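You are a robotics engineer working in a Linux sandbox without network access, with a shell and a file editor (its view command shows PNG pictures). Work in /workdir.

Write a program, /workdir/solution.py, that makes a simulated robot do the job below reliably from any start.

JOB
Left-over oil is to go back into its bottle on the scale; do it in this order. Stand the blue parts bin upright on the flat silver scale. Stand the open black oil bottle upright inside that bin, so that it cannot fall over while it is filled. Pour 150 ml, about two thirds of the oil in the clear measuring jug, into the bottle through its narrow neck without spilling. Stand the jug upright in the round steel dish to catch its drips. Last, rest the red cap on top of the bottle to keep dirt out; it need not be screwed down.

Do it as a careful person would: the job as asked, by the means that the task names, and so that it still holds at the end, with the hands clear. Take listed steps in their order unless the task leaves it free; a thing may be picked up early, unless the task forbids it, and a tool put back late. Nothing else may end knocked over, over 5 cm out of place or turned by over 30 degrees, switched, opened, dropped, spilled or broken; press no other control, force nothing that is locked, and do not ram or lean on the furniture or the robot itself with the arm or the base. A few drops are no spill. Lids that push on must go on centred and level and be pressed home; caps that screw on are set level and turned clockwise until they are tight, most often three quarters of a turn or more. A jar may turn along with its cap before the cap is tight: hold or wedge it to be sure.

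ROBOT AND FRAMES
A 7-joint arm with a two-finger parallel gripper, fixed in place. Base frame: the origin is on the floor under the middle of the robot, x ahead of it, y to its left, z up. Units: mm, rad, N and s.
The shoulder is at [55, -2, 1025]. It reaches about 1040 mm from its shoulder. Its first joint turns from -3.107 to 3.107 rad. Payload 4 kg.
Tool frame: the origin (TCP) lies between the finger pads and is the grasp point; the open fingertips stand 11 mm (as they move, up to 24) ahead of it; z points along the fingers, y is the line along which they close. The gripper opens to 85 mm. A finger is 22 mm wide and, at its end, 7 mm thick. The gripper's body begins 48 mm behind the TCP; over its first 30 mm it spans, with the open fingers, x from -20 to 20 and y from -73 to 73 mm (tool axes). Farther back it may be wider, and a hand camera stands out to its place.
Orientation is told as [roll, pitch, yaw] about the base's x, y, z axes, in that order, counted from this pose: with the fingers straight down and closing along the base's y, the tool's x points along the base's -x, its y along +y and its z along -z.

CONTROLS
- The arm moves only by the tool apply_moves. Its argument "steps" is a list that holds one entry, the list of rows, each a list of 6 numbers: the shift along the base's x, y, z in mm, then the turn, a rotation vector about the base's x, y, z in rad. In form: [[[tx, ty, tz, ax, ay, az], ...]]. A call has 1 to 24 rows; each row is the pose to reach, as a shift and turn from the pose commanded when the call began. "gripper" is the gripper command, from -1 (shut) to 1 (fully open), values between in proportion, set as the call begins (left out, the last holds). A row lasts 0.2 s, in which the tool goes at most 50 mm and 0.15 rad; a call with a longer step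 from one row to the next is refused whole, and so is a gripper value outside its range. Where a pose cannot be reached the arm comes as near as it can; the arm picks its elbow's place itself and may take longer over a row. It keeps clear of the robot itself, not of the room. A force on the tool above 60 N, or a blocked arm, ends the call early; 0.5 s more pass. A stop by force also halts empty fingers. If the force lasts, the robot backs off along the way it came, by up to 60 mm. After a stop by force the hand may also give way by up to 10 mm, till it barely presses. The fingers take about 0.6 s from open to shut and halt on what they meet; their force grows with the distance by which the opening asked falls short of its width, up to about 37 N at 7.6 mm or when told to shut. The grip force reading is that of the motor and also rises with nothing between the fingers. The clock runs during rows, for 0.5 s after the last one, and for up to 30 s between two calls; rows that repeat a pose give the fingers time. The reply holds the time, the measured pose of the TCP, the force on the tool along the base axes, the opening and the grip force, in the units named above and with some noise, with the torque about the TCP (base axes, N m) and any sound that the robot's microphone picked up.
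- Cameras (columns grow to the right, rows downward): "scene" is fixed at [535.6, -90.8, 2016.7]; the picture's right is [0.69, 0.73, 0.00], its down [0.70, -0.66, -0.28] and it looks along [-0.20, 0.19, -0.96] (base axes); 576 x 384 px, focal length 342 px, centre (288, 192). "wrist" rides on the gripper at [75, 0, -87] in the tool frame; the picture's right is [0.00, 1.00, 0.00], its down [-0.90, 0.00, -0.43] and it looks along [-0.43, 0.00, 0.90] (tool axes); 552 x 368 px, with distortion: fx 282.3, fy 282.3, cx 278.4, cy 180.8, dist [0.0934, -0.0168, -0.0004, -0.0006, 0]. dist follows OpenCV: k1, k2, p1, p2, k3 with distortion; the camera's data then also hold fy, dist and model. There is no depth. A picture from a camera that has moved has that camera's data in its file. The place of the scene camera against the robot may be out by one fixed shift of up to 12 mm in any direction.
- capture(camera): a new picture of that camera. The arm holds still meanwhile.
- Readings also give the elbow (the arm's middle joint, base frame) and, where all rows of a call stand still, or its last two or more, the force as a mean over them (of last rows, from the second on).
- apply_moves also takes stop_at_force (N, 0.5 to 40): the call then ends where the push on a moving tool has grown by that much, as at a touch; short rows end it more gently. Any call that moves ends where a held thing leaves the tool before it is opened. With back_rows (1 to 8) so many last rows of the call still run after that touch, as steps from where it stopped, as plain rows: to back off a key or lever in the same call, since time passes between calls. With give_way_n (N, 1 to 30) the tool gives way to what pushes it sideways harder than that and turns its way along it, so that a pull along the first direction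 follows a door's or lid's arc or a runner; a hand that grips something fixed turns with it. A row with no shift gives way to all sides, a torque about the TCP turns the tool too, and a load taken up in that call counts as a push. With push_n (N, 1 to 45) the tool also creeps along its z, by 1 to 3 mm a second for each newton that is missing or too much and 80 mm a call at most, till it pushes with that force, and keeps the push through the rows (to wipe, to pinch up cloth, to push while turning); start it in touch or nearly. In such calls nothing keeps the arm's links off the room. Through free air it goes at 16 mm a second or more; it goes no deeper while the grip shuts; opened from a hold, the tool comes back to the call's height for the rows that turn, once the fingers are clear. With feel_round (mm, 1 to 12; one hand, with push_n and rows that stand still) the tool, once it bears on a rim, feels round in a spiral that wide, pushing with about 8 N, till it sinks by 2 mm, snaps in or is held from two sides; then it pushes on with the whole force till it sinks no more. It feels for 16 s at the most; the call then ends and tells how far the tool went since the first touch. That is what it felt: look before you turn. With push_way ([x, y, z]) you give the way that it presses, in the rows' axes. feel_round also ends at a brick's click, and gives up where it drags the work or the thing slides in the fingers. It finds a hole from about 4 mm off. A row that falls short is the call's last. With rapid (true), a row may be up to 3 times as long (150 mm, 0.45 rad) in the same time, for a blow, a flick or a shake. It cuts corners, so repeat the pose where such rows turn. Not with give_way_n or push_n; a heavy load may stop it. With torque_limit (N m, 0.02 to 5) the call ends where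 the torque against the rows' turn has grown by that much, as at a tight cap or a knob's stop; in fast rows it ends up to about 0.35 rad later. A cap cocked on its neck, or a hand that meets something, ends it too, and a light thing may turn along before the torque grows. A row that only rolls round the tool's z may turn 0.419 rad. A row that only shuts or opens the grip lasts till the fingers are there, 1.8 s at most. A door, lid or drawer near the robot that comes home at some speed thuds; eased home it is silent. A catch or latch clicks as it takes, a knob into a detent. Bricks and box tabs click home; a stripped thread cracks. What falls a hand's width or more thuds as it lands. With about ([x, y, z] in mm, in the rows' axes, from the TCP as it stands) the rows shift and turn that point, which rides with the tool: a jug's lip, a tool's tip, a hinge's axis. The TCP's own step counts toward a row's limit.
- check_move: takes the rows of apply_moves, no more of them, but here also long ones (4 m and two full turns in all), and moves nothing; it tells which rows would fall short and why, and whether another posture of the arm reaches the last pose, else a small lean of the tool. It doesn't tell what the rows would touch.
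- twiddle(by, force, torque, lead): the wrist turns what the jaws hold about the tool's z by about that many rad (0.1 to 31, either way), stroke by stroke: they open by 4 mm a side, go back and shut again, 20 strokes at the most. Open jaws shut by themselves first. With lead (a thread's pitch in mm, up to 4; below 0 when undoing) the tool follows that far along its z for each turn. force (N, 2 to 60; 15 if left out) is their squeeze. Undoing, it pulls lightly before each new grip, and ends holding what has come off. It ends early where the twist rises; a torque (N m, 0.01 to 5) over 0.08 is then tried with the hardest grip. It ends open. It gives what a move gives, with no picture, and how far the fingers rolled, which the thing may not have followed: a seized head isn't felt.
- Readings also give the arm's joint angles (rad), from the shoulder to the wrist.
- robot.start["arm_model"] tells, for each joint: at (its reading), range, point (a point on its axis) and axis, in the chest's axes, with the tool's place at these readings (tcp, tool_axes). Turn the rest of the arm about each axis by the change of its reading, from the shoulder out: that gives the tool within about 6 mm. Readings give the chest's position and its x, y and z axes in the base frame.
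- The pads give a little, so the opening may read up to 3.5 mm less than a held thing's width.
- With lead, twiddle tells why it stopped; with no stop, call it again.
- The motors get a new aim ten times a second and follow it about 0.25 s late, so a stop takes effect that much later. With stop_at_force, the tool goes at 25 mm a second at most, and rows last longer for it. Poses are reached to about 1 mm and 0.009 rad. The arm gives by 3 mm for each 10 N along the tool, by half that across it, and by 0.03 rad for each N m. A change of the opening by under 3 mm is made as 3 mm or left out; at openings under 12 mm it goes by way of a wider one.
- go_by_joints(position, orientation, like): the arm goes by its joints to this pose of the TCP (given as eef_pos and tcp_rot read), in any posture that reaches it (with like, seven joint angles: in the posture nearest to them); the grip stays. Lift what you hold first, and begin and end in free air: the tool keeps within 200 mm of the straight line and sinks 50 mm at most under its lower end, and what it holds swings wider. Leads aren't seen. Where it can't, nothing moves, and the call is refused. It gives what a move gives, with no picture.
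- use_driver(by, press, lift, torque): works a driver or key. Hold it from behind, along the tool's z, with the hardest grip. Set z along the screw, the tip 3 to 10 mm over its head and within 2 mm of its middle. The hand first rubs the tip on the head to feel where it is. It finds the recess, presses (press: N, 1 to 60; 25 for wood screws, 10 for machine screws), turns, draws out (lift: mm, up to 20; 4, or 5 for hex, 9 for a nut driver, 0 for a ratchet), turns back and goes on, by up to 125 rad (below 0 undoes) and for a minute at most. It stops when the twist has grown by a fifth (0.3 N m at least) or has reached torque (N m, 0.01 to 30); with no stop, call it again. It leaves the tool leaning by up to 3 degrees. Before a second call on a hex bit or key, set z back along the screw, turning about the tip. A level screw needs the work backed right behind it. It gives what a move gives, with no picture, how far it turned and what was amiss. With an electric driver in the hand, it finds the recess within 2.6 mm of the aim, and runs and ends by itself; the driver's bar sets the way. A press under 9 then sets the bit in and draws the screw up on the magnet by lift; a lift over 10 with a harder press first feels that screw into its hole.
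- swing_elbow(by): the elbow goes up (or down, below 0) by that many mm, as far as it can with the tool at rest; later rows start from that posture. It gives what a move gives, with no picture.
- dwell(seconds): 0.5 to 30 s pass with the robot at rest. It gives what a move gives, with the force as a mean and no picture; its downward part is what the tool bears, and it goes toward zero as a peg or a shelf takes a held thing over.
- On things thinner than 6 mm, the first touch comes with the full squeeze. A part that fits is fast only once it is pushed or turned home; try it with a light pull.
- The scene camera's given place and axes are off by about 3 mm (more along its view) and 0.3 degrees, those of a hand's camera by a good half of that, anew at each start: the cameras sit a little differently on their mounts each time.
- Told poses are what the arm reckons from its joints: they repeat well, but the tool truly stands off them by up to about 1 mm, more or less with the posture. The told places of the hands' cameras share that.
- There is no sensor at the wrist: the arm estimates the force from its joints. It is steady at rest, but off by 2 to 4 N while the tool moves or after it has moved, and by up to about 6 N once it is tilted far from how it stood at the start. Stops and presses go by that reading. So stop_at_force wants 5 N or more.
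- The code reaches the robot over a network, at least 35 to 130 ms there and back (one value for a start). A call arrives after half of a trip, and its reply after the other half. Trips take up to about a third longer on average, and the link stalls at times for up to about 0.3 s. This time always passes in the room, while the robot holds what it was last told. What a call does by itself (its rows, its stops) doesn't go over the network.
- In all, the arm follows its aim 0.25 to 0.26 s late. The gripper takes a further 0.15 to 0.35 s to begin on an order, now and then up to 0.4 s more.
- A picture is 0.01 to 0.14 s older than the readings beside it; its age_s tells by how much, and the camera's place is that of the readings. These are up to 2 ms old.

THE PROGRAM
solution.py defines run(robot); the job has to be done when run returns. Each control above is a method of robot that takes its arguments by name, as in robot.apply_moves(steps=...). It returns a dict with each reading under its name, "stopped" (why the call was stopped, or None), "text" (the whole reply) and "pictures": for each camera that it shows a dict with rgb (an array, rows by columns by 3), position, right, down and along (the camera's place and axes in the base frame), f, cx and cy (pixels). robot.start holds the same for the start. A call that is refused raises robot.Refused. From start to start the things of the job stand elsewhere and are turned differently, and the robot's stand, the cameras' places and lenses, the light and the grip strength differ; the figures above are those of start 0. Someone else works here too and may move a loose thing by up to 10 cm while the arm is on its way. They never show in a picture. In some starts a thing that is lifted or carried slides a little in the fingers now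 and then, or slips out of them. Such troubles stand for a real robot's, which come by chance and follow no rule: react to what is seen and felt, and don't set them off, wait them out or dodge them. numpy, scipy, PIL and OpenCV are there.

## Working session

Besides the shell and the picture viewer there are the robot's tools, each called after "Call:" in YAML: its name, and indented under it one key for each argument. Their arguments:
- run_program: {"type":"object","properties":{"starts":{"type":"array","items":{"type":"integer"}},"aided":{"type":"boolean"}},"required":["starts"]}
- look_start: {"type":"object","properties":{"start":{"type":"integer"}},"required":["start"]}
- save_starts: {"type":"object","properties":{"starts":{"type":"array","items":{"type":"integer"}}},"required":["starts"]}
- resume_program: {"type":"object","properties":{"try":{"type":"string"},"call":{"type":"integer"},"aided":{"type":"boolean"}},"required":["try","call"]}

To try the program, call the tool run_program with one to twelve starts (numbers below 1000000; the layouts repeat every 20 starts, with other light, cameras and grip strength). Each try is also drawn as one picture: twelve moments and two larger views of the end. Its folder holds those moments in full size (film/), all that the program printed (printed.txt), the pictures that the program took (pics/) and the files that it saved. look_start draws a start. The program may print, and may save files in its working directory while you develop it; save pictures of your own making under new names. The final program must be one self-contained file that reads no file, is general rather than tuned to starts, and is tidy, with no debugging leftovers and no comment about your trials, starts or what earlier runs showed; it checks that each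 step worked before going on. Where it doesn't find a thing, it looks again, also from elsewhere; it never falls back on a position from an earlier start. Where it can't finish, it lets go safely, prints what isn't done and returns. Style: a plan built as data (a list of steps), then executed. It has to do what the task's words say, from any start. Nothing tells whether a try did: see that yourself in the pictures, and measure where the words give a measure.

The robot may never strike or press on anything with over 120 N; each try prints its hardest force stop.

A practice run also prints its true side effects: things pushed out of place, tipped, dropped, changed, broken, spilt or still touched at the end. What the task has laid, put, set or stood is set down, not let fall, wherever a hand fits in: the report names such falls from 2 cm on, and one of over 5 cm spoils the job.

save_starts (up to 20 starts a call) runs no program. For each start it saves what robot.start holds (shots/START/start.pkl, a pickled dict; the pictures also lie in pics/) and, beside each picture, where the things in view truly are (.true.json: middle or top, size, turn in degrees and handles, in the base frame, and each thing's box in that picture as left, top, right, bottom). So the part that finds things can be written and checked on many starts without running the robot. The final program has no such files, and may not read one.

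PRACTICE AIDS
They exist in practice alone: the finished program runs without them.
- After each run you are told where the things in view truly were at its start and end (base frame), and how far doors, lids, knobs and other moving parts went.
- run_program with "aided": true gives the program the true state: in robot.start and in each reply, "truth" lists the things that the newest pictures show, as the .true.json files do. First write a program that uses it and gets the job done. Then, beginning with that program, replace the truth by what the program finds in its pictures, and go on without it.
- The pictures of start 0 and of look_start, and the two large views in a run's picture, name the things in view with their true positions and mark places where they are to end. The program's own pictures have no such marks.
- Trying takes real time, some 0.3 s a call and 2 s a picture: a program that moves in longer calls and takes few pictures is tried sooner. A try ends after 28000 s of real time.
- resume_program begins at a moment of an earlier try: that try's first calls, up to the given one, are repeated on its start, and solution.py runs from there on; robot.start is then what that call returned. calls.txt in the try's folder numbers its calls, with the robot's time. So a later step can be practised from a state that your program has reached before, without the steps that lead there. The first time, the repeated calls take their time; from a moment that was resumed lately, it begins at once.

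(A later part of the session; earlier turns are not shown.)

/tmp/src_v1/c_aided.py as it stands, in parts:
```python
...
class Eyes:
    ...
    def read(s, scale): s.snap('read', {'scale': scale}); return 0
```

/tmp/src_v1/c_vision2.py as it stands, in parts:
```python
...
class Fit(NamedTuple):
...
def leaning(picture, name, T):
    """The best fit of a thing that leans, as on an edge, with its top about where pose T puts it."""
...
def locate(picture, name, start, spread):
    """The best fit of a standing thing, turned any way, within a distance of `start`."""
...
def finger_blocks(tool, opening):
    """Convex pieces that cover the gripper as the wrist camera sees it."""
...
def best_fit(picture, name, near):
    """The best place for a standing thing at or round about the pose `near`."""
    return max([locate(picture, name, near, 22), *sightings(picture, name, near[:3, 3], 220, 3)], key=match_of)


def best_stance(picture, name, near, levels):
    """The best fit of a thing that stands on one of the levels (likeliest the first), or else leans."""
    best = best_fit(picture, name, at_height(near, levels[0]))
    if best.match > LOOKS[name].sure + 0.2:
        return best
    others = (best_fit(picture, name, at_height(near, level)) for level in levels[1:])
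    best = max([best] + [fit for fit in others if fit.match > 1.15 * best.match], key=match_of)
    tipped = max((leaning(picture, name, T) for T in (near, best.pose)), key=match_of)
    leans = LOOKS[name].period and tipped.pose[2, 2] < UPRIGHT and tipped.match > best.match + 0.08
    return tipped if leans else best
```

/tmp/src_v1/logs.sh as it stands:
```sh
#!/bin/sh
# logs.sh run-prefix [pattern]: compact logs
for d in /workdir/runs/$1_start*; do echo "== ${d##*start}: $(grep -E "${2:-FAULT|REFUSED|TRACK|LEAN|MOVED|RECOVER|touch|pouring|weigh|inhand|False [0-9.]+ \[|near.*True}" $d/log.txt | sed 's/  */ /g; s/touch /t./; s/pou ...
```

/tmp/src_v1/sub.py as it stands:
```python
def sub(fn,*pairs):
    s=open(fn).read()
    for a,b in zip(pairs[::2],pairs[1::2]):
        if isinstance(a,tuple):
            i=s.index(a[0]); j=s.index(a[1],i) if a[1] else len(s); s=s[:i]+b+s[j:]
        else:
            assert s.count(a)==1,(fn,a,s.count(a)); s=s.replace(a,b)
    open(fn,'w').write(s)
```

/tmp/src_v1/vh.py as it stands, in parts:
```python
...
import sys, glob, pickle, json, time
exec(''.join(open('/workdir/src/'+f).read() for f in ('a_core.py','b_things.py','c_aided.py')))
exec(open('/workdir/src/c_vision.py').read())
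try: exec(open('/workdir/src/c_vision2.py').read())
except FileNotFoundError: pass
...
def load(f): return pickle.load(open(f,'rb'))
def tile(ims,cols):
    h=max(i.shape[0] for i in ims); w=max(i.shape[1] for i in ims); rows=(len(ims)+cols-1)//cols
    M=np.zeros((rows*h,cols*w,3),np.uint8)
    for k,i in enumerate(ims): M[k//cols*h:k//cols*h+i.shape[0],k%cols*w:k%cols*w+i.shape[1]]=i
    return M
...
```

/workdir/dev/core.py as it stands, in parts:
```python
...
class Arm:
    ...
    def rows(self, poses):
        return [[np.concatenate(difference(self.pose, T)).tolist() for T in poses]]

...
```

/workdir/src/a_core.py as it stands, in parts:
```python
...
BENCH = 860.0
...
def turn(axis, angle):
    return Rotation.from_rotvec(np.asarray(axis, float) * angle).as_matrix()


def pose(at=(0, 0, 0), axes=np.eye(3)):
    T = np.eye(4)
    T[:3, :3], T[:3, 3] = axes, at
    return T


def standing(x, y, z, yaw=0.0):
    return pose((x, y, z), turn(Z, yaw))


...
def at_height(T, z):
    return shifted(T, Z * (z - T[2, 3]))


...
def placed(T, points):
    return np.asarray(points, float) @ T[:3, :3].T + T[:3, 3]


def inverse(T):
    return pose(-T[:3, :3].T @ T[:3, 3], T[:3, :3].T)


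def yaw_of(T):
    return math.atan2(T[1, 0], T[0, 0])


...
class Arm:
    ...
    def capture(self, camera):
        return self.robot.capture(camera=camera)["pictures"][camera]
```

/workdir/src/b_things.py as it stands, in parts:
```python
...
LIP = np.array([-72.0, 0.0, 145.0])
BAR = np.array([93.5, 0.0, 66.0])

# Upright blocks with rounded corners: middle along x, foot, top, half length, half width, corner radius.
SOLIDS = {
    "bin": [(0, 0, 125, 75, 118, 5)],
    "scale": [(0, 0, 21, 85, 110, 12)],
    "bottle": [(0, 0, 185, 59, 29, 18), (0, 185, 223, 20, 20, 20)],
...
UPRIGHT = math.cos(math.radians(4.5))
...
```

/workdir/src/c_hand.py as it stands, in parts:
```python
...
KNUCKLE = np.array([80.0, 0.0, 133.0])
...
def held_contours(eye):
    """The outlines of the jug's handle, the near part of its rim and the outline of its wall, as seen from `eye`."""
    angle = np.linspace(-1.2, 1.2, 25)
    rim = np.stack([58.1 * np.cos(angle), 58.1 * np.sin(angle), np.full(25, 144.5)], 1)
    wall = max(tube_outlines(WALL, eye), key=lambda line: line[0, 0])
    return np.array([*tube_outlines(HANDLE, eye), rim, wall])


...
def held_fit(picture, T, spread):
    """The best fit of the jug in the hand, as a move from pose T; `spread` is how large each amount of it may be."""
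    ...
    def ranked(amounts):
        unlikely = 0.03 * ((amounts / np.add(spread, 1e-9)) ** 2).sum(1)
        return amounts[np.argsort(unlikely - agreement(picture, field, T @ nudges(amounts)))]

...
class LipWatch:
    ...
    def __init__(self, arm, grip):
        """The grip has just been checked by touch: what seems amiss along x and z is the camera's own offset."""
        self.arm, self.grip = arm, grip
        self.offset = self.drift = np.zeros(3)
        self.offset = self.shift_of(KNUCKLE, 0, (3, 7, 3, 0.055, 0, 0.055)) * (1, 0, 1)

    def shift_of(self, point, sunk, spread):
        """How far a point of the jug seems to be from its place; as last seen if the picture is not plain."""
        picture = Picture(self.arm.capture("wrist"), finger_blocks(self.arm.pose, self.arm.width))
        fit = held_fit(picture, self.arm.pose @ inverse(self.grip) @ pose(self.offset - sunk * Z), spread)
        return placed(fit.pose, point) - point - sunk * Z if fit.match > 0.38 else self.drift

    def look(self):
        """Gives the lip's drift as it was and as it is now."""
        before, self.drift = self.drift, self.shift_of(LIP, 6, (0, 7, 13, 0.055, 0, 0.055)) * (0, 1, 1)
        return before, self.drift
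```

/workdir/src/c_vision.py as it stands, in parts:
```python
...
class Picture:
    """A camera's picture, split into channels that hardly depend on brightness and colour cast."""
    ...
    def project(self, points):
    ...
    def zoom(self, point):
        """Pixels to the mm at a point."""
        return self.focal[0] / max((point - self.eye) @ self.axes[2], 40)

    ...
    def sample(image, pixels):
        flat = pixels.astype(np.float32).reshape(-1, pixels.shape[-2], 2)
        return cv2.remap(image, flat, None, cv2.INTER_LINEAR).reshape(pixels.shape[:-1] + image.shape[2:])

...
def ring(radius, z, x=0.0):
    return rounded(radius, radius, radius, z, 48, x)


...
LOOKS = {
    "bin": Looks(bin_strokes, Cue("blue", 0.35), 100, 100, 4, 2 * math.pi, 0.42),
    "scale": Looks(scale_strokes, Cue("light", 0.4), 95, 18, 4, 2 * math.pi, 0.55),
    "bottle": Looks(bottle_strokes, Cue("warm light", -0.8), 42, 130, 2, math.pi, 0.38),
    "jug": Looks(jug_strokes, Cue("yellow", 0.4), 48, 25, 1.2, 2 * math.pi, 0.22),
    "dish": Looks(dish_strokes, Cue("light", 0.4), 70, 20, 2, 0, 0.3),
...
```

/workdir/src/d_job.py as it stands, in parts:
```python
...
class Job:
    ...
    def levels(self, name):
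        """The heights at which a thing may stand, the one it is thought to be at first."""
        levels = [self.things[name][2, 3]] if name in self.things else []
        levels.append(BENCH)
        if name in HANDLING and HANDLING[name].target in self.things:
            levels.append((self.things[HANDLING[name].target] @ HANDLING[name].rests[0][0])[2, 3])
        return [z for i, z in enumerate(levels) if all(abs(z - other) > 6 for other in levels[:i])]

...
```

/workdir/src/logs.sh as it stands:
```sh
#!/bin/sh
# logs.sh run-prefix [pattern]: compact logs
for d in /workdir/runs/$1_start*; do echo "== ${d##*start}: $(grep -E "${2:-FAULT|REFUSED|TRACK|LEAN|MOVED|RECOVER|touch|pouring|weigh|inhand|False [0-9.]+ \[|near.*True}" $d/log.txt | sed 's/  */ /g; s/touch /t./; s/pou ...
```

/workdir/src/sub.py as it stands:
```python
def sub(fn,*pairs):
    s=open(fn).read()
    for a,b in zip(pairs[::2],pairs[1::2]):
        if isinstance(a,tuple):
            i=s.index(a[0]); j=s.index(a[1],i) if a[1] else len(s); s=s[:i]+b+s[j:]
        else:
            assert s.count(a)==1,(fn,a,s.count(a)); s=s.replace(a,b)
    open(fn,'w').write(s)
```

```bash
cd /workdir/src; ./logs.sh 035; grep -h '^lip' ../runs/035_start205/log.txt | tr '\n' ';' | sed 's/  */ /g'; ls ../runs/032_start73211 | tr '\n' ' ' | tail -c 600; grep -n . ../runs/032_start73211/calls.txt | tail -5; cat ../runs/032_start73211/printed.txt
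```

```text
== 109: t.bin 2.4;W342 ;t.bottle 3.2;W881 ;t.jug 0.4;t.jug 0.1;Pm 0.64 err [3. 2.] true [3. 1.] lag [4. 2.];W939 69.0;t.jug 0.1;t.jug -0.4;Pm 0.63 err [3. 2.] true [3. 1.] lag [3. 1.];W1022 77.2;t.jug 14.3;t.cap -1.1;
== 117: t.bin 1.2;W342 ;t.bottle 1.5;W881 ;REFUSED [408. -494. 1195.] [-0.01 0.525 0.911 0.969 -0.237 1.288 -0.881] [ 1.15 -0.62 2.14 1.29 -0.5 1.07 1.36];t.jug 5.8;t.jug 3.5;Pm 0.5 err [11. 2.] true [8. 3.] lag [12. 2.];W942 69.0;t.jug 13.0;RECOVER jug 9.6 [639. -93. 1243.];t.jug 0.5;t.jug 0.6;t.jug 6.6;Pm 0.46 err [3. 1.] true [7. 6.] lag [6. 7.];W1019 76.7;t.jug 11.4;t.cap 0.1;
== 143: t.bin 11.0;W342 ;t.bottle 7.8;W881 ;t.jug 3.0;t.jug 5.8;Pm 0.49 err [4. 2.] true [7. 6.] lag [3. 2.];W943 69.0;t.jug 0.0;t.jug -0.1;Pm 0.48 err [4. 2.] true [7. 1.] lag [4. 2.];W1019 76.6;t.jug 14.3;t.cap -0.2;
== 205: t.bin 6.7;W342 ;t.bottle 1.6;W881 ;t.jug -0.4;t.jug -0.2;Pm 0.41 err [8. 2.] true [2. 1.] lag [9. 2.];W942 69.0;t.jug 6.5;t.jug 4.9;Pm 0.43 err [3. 2.] true [5. 4.] lag [2. 2.];W1019 76.7;t.jug 22.7;t.cap 0.3;
== 206: t.bin 2.0;W342 ;t.bottle 3.0;W881 ;t.jug 1.1;t.jug 2.6;Pm 0.5 err [4. 1.] true [2. 1.] lag [5. 1.];W941 69.0;t.jug 8.4;t.jug 4.2;Pm 0.5 err [3. 1.] true [6. 4.] lag [3. 5.];W1020 76.9;t.jug 0.5;t.cap 14.9;t.cap 14.6;t.cap -0.7;
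== 73211: t.bin 8.5;W342 ;t.bottle 1.3;W881 ;t.jug 0.0;t.jug 12.1;Pm 0.49 err [3. 1.] true [3. 3.] lag [3. 2.];W942 69.0;t.jug 12.2;RECOVER jug 10.0 [506. 301. 1245.];t.jug 0.2;t.jug 0.9;t.jug -0.0;Pm 0.51 err [3. 2.] true [3. 1.] lag [2. 2.];W1019 76.7;t.jug 7.4;t.cap -0.4;
lip 32 0.46 [7. 1.] [-1. -0.] 55;lip 33 0.5 [5. 2.] [-2. 0.] 58;lip 34 0.47 [2. 2.] [-1. -0.] 60;lip 35 0.47 [3. 2.] [-1. 0.] 63;lip 36 0.45 [0. 1.] [-2. 0.] 65;lip 37 0.45 [1. 2.] [-0. 0.] 67;lip 38 0.42 [2. 2.] [-0. 1.] 69;lip 39 0.41 [3. 2.] [-1. 1.] 70;lip 40 0.44 [3. 2.] [-1. 0.] 69;lip 43 0.43 [-4. -4.] [-5. -4.] 66;lip 44 0.47 [-3. -4.] [-5. -4.] 69;lip 45 0.49 [-5. -4.] [-5. -3.] 70;lip 46 0.47 [-6. -3.] [-4. -4.] 73;lip 47 0.49 [-7. -3.] [-5. -4.] 75;lip 48 0.49 [-7. -5.] [-5. -4.] 77;lip 49 0.48 [-6. -5.] [-5. -4.] 77;lip 50 0.49 [-7. -6.] [-5. -3.] 77;p43_find_bottle.pkl p44_find_cap.pkl p45_find_cap.pkl p46_near_cap.pkl p47_near_cap.pkl p48_track_s.pkl p49_track_s.pkl p50_find_bottle.pkl p51_find_bottle.pkl p52_find_cap.pkl p53_find_cap.pkl p54_find_cap.pkl p55_track_s.pkl p56_find_bottle.pkl p57_find_bottle.pkl p58_find_cap.pkl p59_find_cap.pkl p60_track_s.pkl p61_find_bottle.pkl p62_find_bottle.pkl p63_find_cap.pkl p64_find_cap.pkl p65_track_s.pkl p66_find_bottle.pkl p67_find_bottle.pkl p68_find_cap.pkl p69_find_cap.pkl p70_track_s.pkl p71_find_bottle.pkl p72_find_bottle.pkl p73_find_cap.pkl p74_find_cap.pkl pics printed.txt solution.py 376:376 710.1 s apply_moves
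377:377 717.7 s go_by_joints
378:378 718.8 s apply_moves
379:379 718.9 s capture
380:380 720.1 s apply_moves
Could not yet rest the cap on the bottle: the arm stopped: stopped in row 4: the held thing left the tool; the commanded pose is now the measured one.
Could not yet rest the cap on the bottle: found no way to take the cap.
Could not yet rest the cap on the bottle: found no way to take the cap.
Could not yet rest the cap on the bottle: found no way to take the cap.
Could not yet rest the cap on the bottle: found no way to take the cap.
Could not yet rest the cap on the bottle: found no way to take the cap.
Poured 158 ml by the scale.
Not done: rest the cap on the bottle.
```

```bash
cd /workdir/src; export OMP_NUM_THREADS=1; cat > x22.py <<'E'
exec(open('/workdir/src/vh.py').read()); exec(open('/workdir/src/c_hand.py').read())
np.set_printoptions(suppress=True,linewidth=200,precision=1)
def jt(d): return ([t for t in d['truth'] if t['name']=='measuring jug'] or [None])[0]
num=lambda f:int(f.split('/p')[-1].split('_')[0])
def pic(d): return Picture(d['pic'],finger_blocks(d['pose'],d['width']))
ims=[]
for r,ns in (('117',None),('205',None)):
    fs=sorted(glob.glob(f'/workdir/runs/035_start{r}/p*_held.pkl'),key=num)[:4]
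    for i,f in enumerate(fs):
        d=load(f); t=jt(d); C=d['pose']@inverse(d['grip']); e=placed(inverse(C),t['centre'])-[14,0,72.5]; h=placed(inverse(C),t['handles'][0])-[94.6,0,80]; P=pic(d)
        fit=held_fit(P,C,(3,7,7,.055,0,.055)); D=fit.pose
        print(r,num(f),round(fit.match,2),'knuckle',placed(D,KNUCKLE)-KNUCKLE,np.degrees(Rotation.from_matrix(D[:3,:3]).as_rotvec()),'lip',placed(D,LIP)-LIP,'true',e,h)
        if i<2:
            im=cv2.resize(P.rgb[:,:,::-1].astype(np.uint8),None,fx=1.5,fy=1.5); T=C@D
            for p in P.project(placed(T,held_contours(placed(inverse(T),P.eye)))).reshape(-1,2):
                if abs(p).max()<2000: cv2.circle(im,tuple(np.round(p*1.5).astype(int).tolist()),1,(0,0,255),-1)
            ims.append(im[:420,:700])
cv2.imwrite('/tmp/m.png',tile(ims,2))
E
python3 x22.py
```

```text
Traceback (most recent call last):
  File "/workdir/src/x22.py", line 11, in <module>
    fit=held_fit(P,C,(3,7,7,.055,0,.055)); D=fit.pose
  File "<string>", line 67, in held_fit
  File "<string>", line 65, in ranked
  File "<string>", line 51, in agreement
  File "<string>", line 44, in sample
cv2.error: OpenCV(4.12.0) /io/opencv/modules/imgproc/src/imgwarp.cpp:1713: error: (-215:Assertion failed) dst.cols < SHRT_MAX && dst.rows < SHRT_MAX && src.cols < SHRT_MAX && src.rows < SHRT_MAX in function 'remap'
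```

View /tmp/m.png

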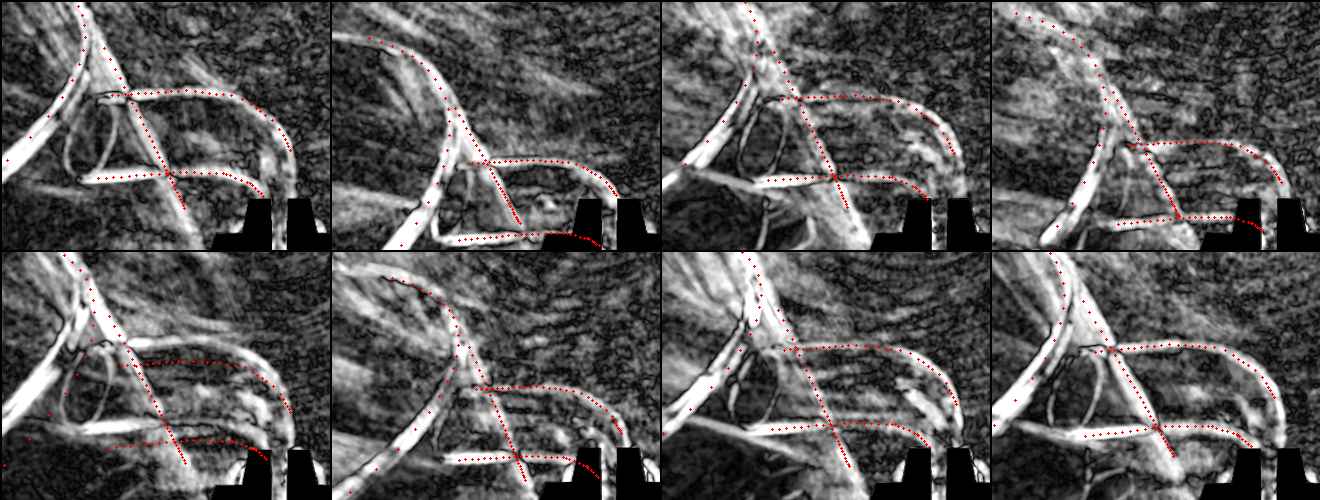

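```bash
cd /workdir/src; export OMP_NUM_THREADS=1; sed -i 's/(3,7,7,.055,0,.055)/(3,7,5,.055,0,.055)/' x22.py; python3 x22.py
```

```text
117 31 0.6 knuckle [-3.   7.  -0.2] [-2.9  0.   1.8] lip [-2.9  2.9 -0.1] true [-1.4 -2.   1.4] [-1.6  1.6  0.9]
117 32 0.55 knuckle [-2.8  3.  -3.2] [-1.8  0.   2.1] lip [-2.7 -2.3 -3.2] true [-1.5 -2.  -2.7] [-1.8  0.9 -2.8]
117 33 0.52 knuckle [-4.   4.  -4.2] [-1.4  0.   1.8] lip [-3.9 -0.4 -4.2] true [-0.8 -2.8 -2.6] [-1.   0.8 -2.6]
117 34 0.53 knuckle [-2.8  4.5 -4.5] [-3.2  0.   1.1] lip [-2.7  2.3 -4.4] true [-0.8 -3.  -2.4] [-1.2  1.1 -2.6]
205 31 0.49 knuckle [-1.5  4.   4.5] [-1.1 -0.   0. ] lip [-1.5  4.2  4.5] true [0.  0.7 0.6] [-0.1  3.7  0.4]
205 32 0.48 knuckle [-2.5  5.5  3.5] [0.4 0.  1.4] lip [-2.5  1.6  3.5] true [-0.3  1.5 -0. ] [-0.9  3.7  0.7]
205 33 0.51 knuckle [-1.8  4.8  4. ] [-1.1  0.  -0.4] lip [-1.7  5.9  4. ] true [-1.1  0.9  0.3] [-0.7  3.5  0.7]
205 34 0.48 knuckle [-2.   4.8  4.2] [-0.7  0.   1.4] lip [-2.   1.1  4.3] true [-0.3  1.4 -0. ] [-0.8  3.6 -0.2]
```

View /tmp/m.png

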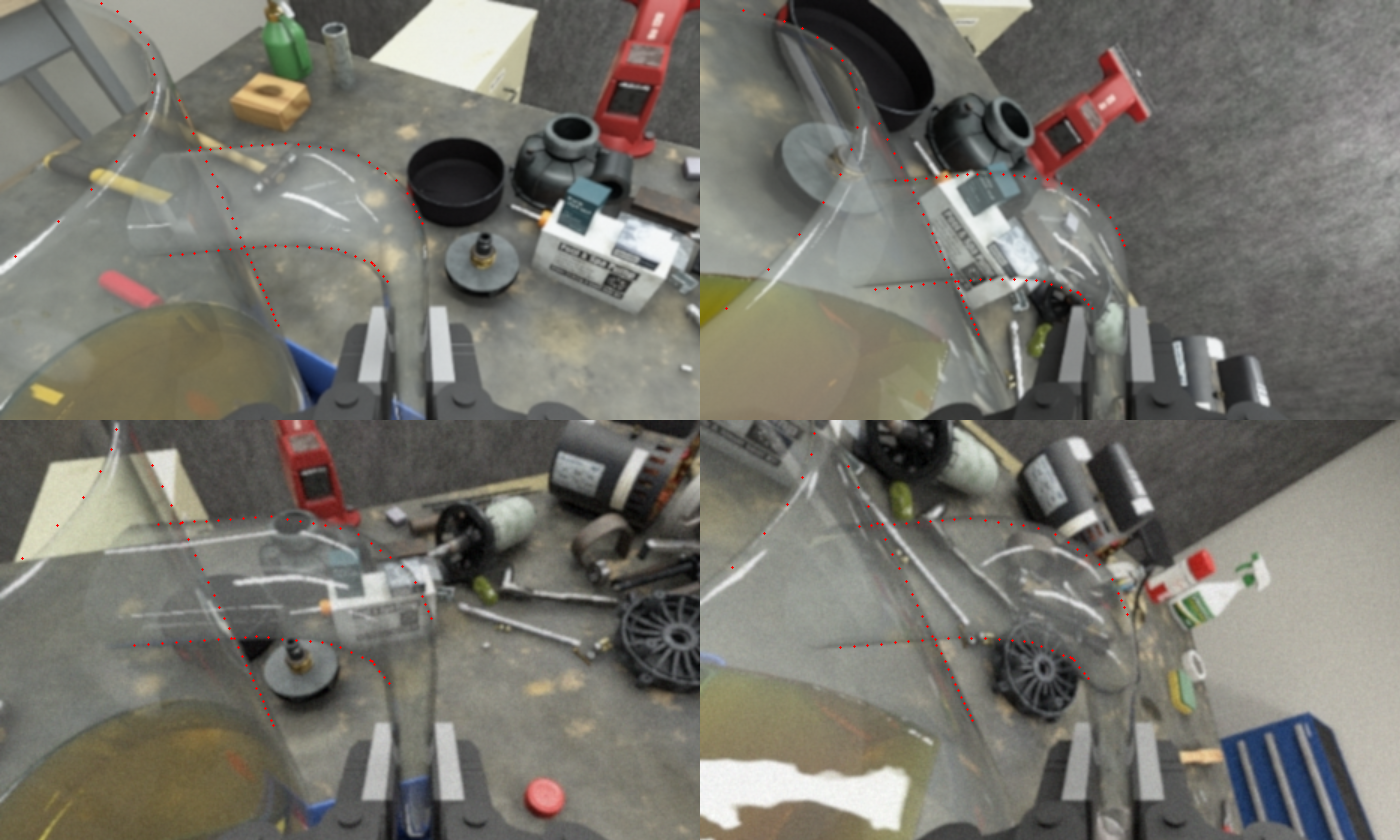

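```bash
cd /workdir/src; export OMP_NUM_THREADS=1; cat > x22.py <<'E'
exec(open('/workdir/src/vh.py').read()); exec(open('/workdir/src/c_hand.py').read().replace('0.03 * ((amounts',sys.argv[2]+' * ((amounts'))
np.set_printoptions(suppress=True,linewidth=200,precision=1)
def jt(d): return ([t for t in d['truth'] if t['name']=='measuring jug'] or [None])[0]
num=lambda f:int(f.split('/p')[-1].split('_')[0])
def pic(d): return Picture(d['pic'],finger_blocks(d['pose'],d['width']))
mode=sys.argv[1]; rows=[]
for r in sorted(glob.glob('/workdir/runs/03[345]_*')):
    fs=sorted(glob.glob(r+'/p*_held.pkl'),key=num); last=None
    for k,f in enumerate(fs):
        d=load(f); t=jt(d)
        if t is None: continue
        C=d['pose']@inverse(d['grip']); e=placed(inverse(C),t['centre'])-[14,0,72.5]; h=placed(inverse(C),t['handles'][0])-[94.6,0,80]
        if last is None or not np.allclose(last,d['grip']):
            fit=held_fit(pic(d),C@pose(e*Z),(3,5,3,.055,0,.055)); bias=(placed(fit.pose,KNUCKLE)-KNUCKLE)*(mode=='A',0,1); last=d['grip']; continue
        if k%2 or C[2,2]>.7: continue
        fit=held_fit(pic(d),C@pose(bias-6*Z),(0,5,13,.055,0,.055) if mode=='A' else (2.5,5,13,.055,0,.055)); L=placed(fit.pose,LIP)-LIP-6*Z
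        rows.append([fit.match,L[1],L[2],e[1]+(e[1]-h[1])*86/80,e[2]])
R=np.array(rows); print(sys.argv[1:],len(R),'match min',R[:,0].min().round(2),'z err',(R[:,2]-R[:,4]).mean().round(1),(R[:,2]-R[:,4]).std().round(1),abs(R[:,2]-R[:,4]).max().round(1),' lateral',[(k,np.sqrt(np.mean((k*R[:,1]-R[:,3])**2)).round(1).item(),abs(k*R[:,1]-R[:,3]).max().round(1).item()) for k in (0,.3,.5,.7,1)])
E
(python3 x22.py A 0.03; python3 x22.py A 0.06) & (python3 x22.py B 0.03; python3 x22.py B 0.06); wait
```

```text
['A', '0.03'] 125 match min 0.41 z err 0.4 1.1 2.6  lateral [(0, 3.9, 8.2), (0.3, 2.8, 7.7), (0.5, 2.3, 7.4), (0.7, 2.0, 7.1), (1, 2.4, 6.7)]
['A', '0.06'] 125 match min 0.28 z err 0.6 1.6 7.3  lateral [(0, 3.9, 8.2), (0.3, 3.0, 7.8), (0.5, 2.4, 7.6), (0.7, 2.1, 7.4), (1, 2.2, 7.1)]Traceback (most recent call last):
  File "/workdir/src/x22.py", line 16, in <module>
    fit=held_fit(pic(d),C@pose(bias-6*Z),(0,5,13,.055,0,.055) if mode=='A' else (2.5,5,13,.055,0,.055)); L=placed(fit.pose,LIP)-LIP-6*Z
  File "<string>", line 67, in held_fit
  File "<string>", line 65, in ranked
  File "<string>", line 51, in agreement
  File "<string>", line 44, in sample
cv2.error: OpenCV(4.12.0) /io/opencv/modules/imgproc/src/imgwarp.cpp:1713: error: (-215:Assertion failed) dst.cols < SHRT_MAX && dst.rows < SHRT_MAX && src.cols < SHRT_MAX && src.rows < SHRT_MAX in function 'remap'

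Traceback (most recent call last):
  File "/workdir/src/x22.py", line 16, in <module>
    fit=held_fit(pic(d),C@pose(bias-6*Z),(0,5,13,.055,0,.055) if mode=='A' else (2.5,5,13,.055,0,.055)); L=placed(fit.pose,LIP)-LIP-6*Z
  File "<string>", line 67, in held_fit
  File "<string>", line 65, in ranked
  File "<string>", line 51, in agreement
  File "<string>", line 44, in sample
cv2.error: OpenCV(4.12.0) /io/opencv/modules/imgproc/src/imgwarp.cpp:1713: error: (-215:Assertion failed) dst.cols < SHRT_MAX && dst.rows < SHRT_MAX && src.cols < SHRT_MAX && src.rows < SHRT_MAX in function 'remap'
```

```bash
cd /workdir/src; export OMP_NUM_THREADS=1; python3 - <<'E'
from sub import sub
sub('c_hand.py','(3, 7, 3, 0.055','(3, 5, 3, 0.055',('    def look(self):',None),'''    def look(self):
        """Gives the lip's drift as it was and as it is now. Its sideways part shows less well and counts for less."""
        before, seen = self.drift, self.shift_of(LIP, 6, (0, 5, 13, 0.055, 0, 0.055))
        self.drift = before if seen is None else seen * (0, 0.7, 1)
        return before, self.drift
''',
('        self.arm, self.grip = arm, grip','    def look'),'''        self.arm, self.grip = arm, grip
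        self.offset = self.drift = np.zeros(3)
        seen = self.shift_of(KNUCKLE, 0, (3, 5, 3, 0.055, 0, 0.055))
        if seen is not None:
            self.offset = seen * (1, 0, 1)

    def shift_of(self, point, sunk, spread):
        """How far a point of the jug seems to be from its place, sought round a lower one; None if it is not plain."""
        picture = Picture(self.arm.capture("wrist"), finger_blocks(self.arm.pose, self.arm.width))
        fit = held_fit(picture, self.arm.pose @ inverse(self.grip) @ pose(self.offset - sunk * Z), spread)
        return placed(fit.pose, point) - point - sunk * Z if fit.match > 0.38 else None

''')
E
cat > x23.py <<'E'
exec(open('/workdir/src/vh.py').read())
fs=[f'/workdir/runs/032_start73211/p{n}_find_cap.pkl' for n in (44,45,52,53,54,58,59,73)]+[sorted(glob.glob(r+'/p*_find_cap.pkl'))[0] for r in glob.glob('/workdir/runs/035_*')]+[sorted(glob.glob(r+'/p*_near_cap.pkl'))[0] for r in glob.glob('/workdir/runs/035_*')[:2]]
ims=[]
for f in fs:
    d=load(f); P=Picture(d['pic']); T=d['all'].get('cap'); c=P.project(placed(T,(0,0,11))); k=170/(60*P.zoom(T[:3,3]))
    ims.append(np.clip(cv2.warpAffine(P.rgb[:,:,::-1],np.array([[k,0,85-k*c[0]],[0,k,85-k*c[1]]]),(170,170),flags=cv2.INTER_CUBIC),0,255).astype(np.uint8))
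cv2.imwrite('/tmp/m.png',tile(ims,8))
print([t for t in load(fs[7])['truth'] if t['name']=='lid'])
E
python3 x23.py; grep -n "apply_moves\|capture" ../runs/032_start73211/calls.txt | sed -n '1,1p'; grep -h "RECOVER\|pinpoint cap\|pinpoint bottle" ../runs/032_start73211/log.txt | head; grep -l RECOVER ../runs/*/log.txt | xargs grep RECOVER | grep -v "jug 9\|jug 10"
```

```text
[{'name': 'lid', 'centre': [554.0, 210.0, 871.0], 'size': [40.0, 40.0, 22.0], 'yaw': -87.0, 'tilt': 180, 'foot_top_z': [860.0, 882.0]}]
1:1 0.1 s capture
pinpoint bottle [0.6 0.4 0. ] 0.6
pinpoint bottle [-0.  -0.6  0. ] 0.2
pinpoint bottle [-0.1 -0.4  0. ] 0.1
pinpoint cap [-0.9  0.8  0. ] 0.0
RECOVER cap 32.7 [ 593.  266. 1176.]
pinpoint bottle [-0.2 -0.1  0. ] 0.1
pinpoint cap [-0.2  0.   0. ] 0.0
pinpoint bottle [-0.2 -0.4  0. ] 0.1
pinpoint cap [-0.3  0.   0. ] 0.0
pinpoint bottle [-0.4 -0.4  0. ] 0.1
../runs/023_start106/log.txt:RECOVER None 26.5 [628. -68. 969.]
../runs/023_start108/log.txt:RECOVER None 85.1 [ 569. -200. 1225.]
../runs/023_start108/log.txt:RECOVER None 85.1 [ 569. -200. 1226.]
../runs/023_start108/log.txt:RECOVER None 85.1 [ 569. -201. 1226.]
../runs/023_start108/log.txt:RECOVER None 85.1 [ 568. -201. 1226.]
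../runs/023_start108/log.txt:RECOVER None 85.1 [ 569. -201. 1226.]
../runs/023_start109/log.txt:RECOVER bin 0.0 [ 295.  364. 1036.]
../runs/023_start109/log.txt:RECOVER None 39.9 [ 295.  364. 1195.]
../runs/023_start109/log.txt:RECOVER None 39.9 [ 295.  364. 1195.]
../runs/023_start109/log.txt:RECOVER None 39.9 [ 295.  364. 1195.]
../runs/023_start109/log.txt:RECOVER None 39.9 [ 295.  364. 1195.]
../runs/025_start109/log.txt:RECOVER bottle 0.0 [ 360.  106. 1216.]
../runs/025_start117/log.txt:RECOVER cap 33.9 [ 680. -251.  927.]
../runs/028_start141/log.txt:RECOVER bin 2.7 [ 361.  546. 1014.]
../runs/028_start141/log.txt:RECOVER cap 39.7 [ 348.  518. 1131.]
../runs/028_start155/log.txt:RECOVER bin 2.8 [ 317.  274. 1013.]
../runs/028_start159/log.txt:RECOVER bin 0.0 [ 202.  546. 1024.]
../runs/028_start159/log.txt:RECOVER bin 2.7 [203. 550. 997.]
../runs/029_start153/log.txt:RECOVER bin 2.9 [202. 394. 999.]
../runs/029_start153/log.txt:RECOVER bottle 0.0 [ 283.  405. 1129.]
../runs/029_start153/log.txt:RECOVER bottle 34.6 [ 287.  406. 1144.]
../runs/029_start161/log.txt:RECOVER bin 3.2 [180. 540. 999.]
../runs/029_start161/log.txt:RECOVER bottle 0.0 [ 340.  493. 1130.]
../runs/029_start161/log.txt:RECOVER bottle 34.0 [ 351.  493. 1144.]
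../runs/029_start170/log.txt:RECOVER bin 3.1 [393. 416. 999.]
../runs/029_start170/log.txt:RECOVER bottle 0.0 [ 393.  310. 1130.]
../runs/029_start170/log.txt:RECOVER bottle 32.8 [ 393.  313. 1144.]
../runs/032_start73211/log.txt:RECOVER cap 32.7 [ 593.  266. 1176.]
```

View /tmp/m.png

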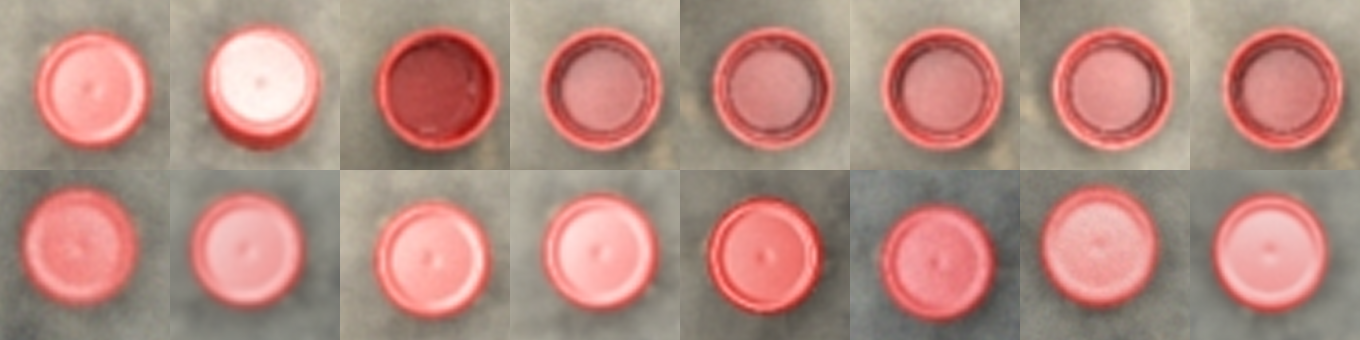

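```bash
cd /workdir/src; export OMP_NUM_THREADS=1; python3 - <<'E'
from sub import sub
sub('c_vision2.py',('def best_stance',None),'''def cap_stance(picture, upright, yaw):
    """The cap as it may lie after a fall: on its side, at about some yaw, or upside down with its hollow showing."""
    x, y, level = upright.pose[:3, 3]
    lying = max((locate(picture, "cap", standing(x, y, level, yaw + by) @ ON_SIDE, 14)
                 for by in np.linspace(-1.5, 1.5, 24)), key=match_of)
    if lying.match > upright.match + 0.1:
        return lying
    rim, inside = (np.median(picture.sample(picture.channels["warm light"], picture.project(placed(upright.pose, line))))
                   for line in (ring(18.5, 22), ring(15, 22)))
    Dev_.append((upright.match, lying.match, inside - rim))
    return Fit(upright.match, upright.pose @ UPSIDE_DOWN) if inside < rim - 0.12 else upright
Dev_ = []

def best_stance(picture, name, near, levels):
    """The best fit of a thing that stands on one of the levels (likeliest the first), or else leans or lies."""
    best = best_fit(picture, name, at_height(near, levels[0]))
    plain = best.match > LOOKS[name].sure + 0.2
    if not plain:
        others = (best_fit(picture, name, at_height(near, level)) for level in levels[1:])
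        best = max([best] + [fit for fit in others if fit.match > 1.15 * best.match], key=match_of)
    if name == "cap" and best.pose[2, 3] < BENCH + 5:
        return cap_stance(picture, best, yaw_of(near))
    if plain or not LOOKS[name].period:
        return best
    tipped = max((leaning(picture, name, T) for T in (near, best.pose)), key=match_of)
    return tipped if tipped.pose[2, 2] < UPRIGHT and tipped.match > best.match + 0.08 else best
''')
sub('b_things.py','''BAR = np.array([93.5, 0.0, 66.0])
''','''BAR = np.array([93.5, 0.0, 66.0])

# The ways in which the cap may lie after a fall, as moves from where it would stand.
ON_SIDE = pose((0, 11, 20.3), turn(X, math.pi / 2))
UPSIDE_DOWN = pose((0, 0, 22), turn(X, math.pi))
''')
E
cat > x23.py <<'E'
exec(open('/workdir/src/vh.py').read())
np.set_printoptions(suppress=True,linewidth=200,precision=2)
fs=sorted(glob.glob('/workdir/runs/0[23]*/p*_find_cap.pkl')); up=[];dn=[]; t=time.time()
for f in fs:
    d=load(f); tr=[t for t in d['truth'] or [] if t['name']=='lid']
    if not tr or tr[0]['centre'][2]>900: continue
    P=Picture(d['pic'],finger_blocks(d['pose'],d['width'])); Dev_.clear(); r=best_stance(P,'cap',standing(*tr[0]['centre'][:2],860),[860])
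    if not Dev_: print('lying?',f,tr[0]['tilt']); continue
    (dn if tr[0]['tilt']>90 else up).append(Dev_[0])
up=np.array(up); print(len(up),(time.time()-t)/len(up),np.percentile(up,[0,5,50,95,100],axis=0).T,(up[:,1]-up[:,0]).max()); print(np.array(dn).T)
E
python3 x23.py
```

```text
108 0.15178142212055348 [[0.78 0.84 0.96 0.98 0.99]
 [0.09 0.17 0.21 0.23 0.26]
 [0.13 0.16 0.26 0.33 0.35]] -0.5818713048625257
[[ 0.56  0.96  0.95  0.96  0.94  0.95  0.94  0.96  0.93  0.95  0.95]
 [ 0.16  0.17  0.17  0.16  0.17  0.18  0.17  0.16  0.16  0.16  0.17]
 [-0.22 -0.16 -0.19 -0.14 -0.18 -0.19 -0.19 -0.18 -0.18 -0.2  -0.17]]
```

```bash
cd /workdir/src; export OMP_NUM_THREADS=1; python3 - <<'E'
from sub import sub
sub('c_vision2.py',('    rim, inside = (',None),'''    rim, inside = (np.median(picture.sample(picture.channels["warm light"], picture.project(line)))
                   for line in placed(upright.pose, [ring(18.5, 22), ring(15, 22)]))
    Dev_.append((upright.match, lying.match, inside - rim))
    return Fit(upright.match, upright.pose @ UPSIDE_DOWN) if inside < rim - 0.03 else upright
Dev_ = []

def best_stance(picture, name, near, levels):
    """The best fit of a thing that stands on one of the levels (likeliest the first), or else leans or lies."""
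    fits = (best_fit(picture, name, at_height(near, level)) for level in levels)
    if name == "cap":
        fits = (cap_stance(picture, fit, yaw_of(near)) for fit in fits)
    best = next(fits)
    if best.match > LOOKS[name].sure + 0.2:
        return best
    best = max([best] + [fit for fit in fits if fit.match > 1.15 * best.match], key=match_of)
    if not LOOKS[name].period:
        return best
    tipped = max((leaning(picture, name, T) for T in (near, best.pose)), key=match_of)
    return tipped if tipped.pose[2, 2] < UPRIGHT and tipped.match > best.match + 0.08 else best
''')
E
cat > x24.py <<'E'
exec(open('/workdir/src/vh.py').read())
np.set_printoptions(suppress=True,linewidth=200,precision=2)
fs=sorted(glob.glob('/workdir/runs/0[23]*/p*_find_cap.pkl')); up=[];dn=[]; t=time.time()
for f in fs:
    d=load(f); tr=[t for t in d['truth'] or [] if t['name']=='lid']
    if not tr or tr[0]['centre'][2]<900: continue
    P=Picture(d['pic'],finger_blocks(d['pose'],d['width'])); Dev_.clear(); z=tr[0]['foot_top_z'][0]; r=best_stance(P,'cap',standing(*tr[0]['centre'][:2],z),[z])
    up.append(Dev_[0])
up=np.array(up); print(len(up),np.percentile(up,[0,5,50,95,100],axis=0).T,(up[:,1]-up[:,0]).max())
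E
python3 x24.py; cat z_fault.py; grep -n "" ../runs/032_start73211/calls.txt | awk 'NR>=225 && NR<=290 {printf "%s ", $1 substr($4,1,3)}' | sed 's/[0-9]*://g'
```

```text
45 [[0.87 0.95 0.98 0.99 0.99]
 [0.13 0.14 0.17 0.2  0.21]
 [0.08 0.12 0.28 0.49 0.65]] -0.7405782233117203

# ======== fault injection (development only)
_rng = np.random.default_rng(int(_time.time() * 1000) % 2 ** 31); _done = set()
def _once(key):
    if key in _done: return False
    _done.add(key); return True
def _jolt(s, name):
    for _ in range(200):
        a, r = _rng.uniform(0, 6.3), _rng.uniform(45, 100); T = shifted(s.things[name] @ standing(0, 0, 0, _rng.uniform(-.3, .3)), r * np.array([math.cos(a), math.sin(a), 0]))
        if gap(placed(T, skin(name)[:, :3]), s.others(name)).min() > 12: break
    log('FAULT', name, (T - s.things[name])[:3, 3].round(0)); s.things[name] = T
MODE = '@MODE@'
if MODE == 'pick':
    _wrap(Job, 'approach', lambda s, n, o: _once(n) and _jolt(s, n))
if MODE == 'target':
    _wrap(Job, 'pick', after=lambda s, r, n, o: n in ('bin', 'jug') and _once(n) and _jolt(s, HANDLING[n].target))
if MODE == 'drop':
    _lower = Job.lower
    def lower(s, goal, above=HOVER):
        if s.held in ('bin', 'bottle') and _once(s.held):
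            home = s.homes[s.held]; way = unit((home - goal)[:3, 3] * (1, 1, 0))
            by = way * _rng.uniform(50, 150) if s.held == 'bin' else np.append(_rng.uniform(-30, 30, 2), 0); log('FAULT drop', s.held, by.round(0))
            s.arm.move(shifted(s.arm.pose, by)); s.arm.move(shifted(goal @ s.grip, by + Z * 25), speed=60); s.arm.grip(HANDLING[s.held].opening); s.arm.grip(0); s.check_grip(); raise Trouble('dropped')
        return _lower(s, goal, above)
    Job.lower = lower
225cap 226app 227cap 228app 229cap 230app 231cap 232app 233cap 234app 235cap 236cap 237app 238cap 239app 240cap 241app 242cap 243cap 244app 245cap 246app 247cap 248cap 249app 250app 251app 252app 253app 254go_ 255app 256app 257cap 258cap 259app 260go_ 261app 262cap 263app 264go_ 265app 266cap 267app 268go_ 269app 270cap 271app 272go_ 273app 274cap 275app 276go_ 277app 278app 279cap 280app 281cap 282app 283app 284app 285app 286cap 287app 288app 289app 290app 
```

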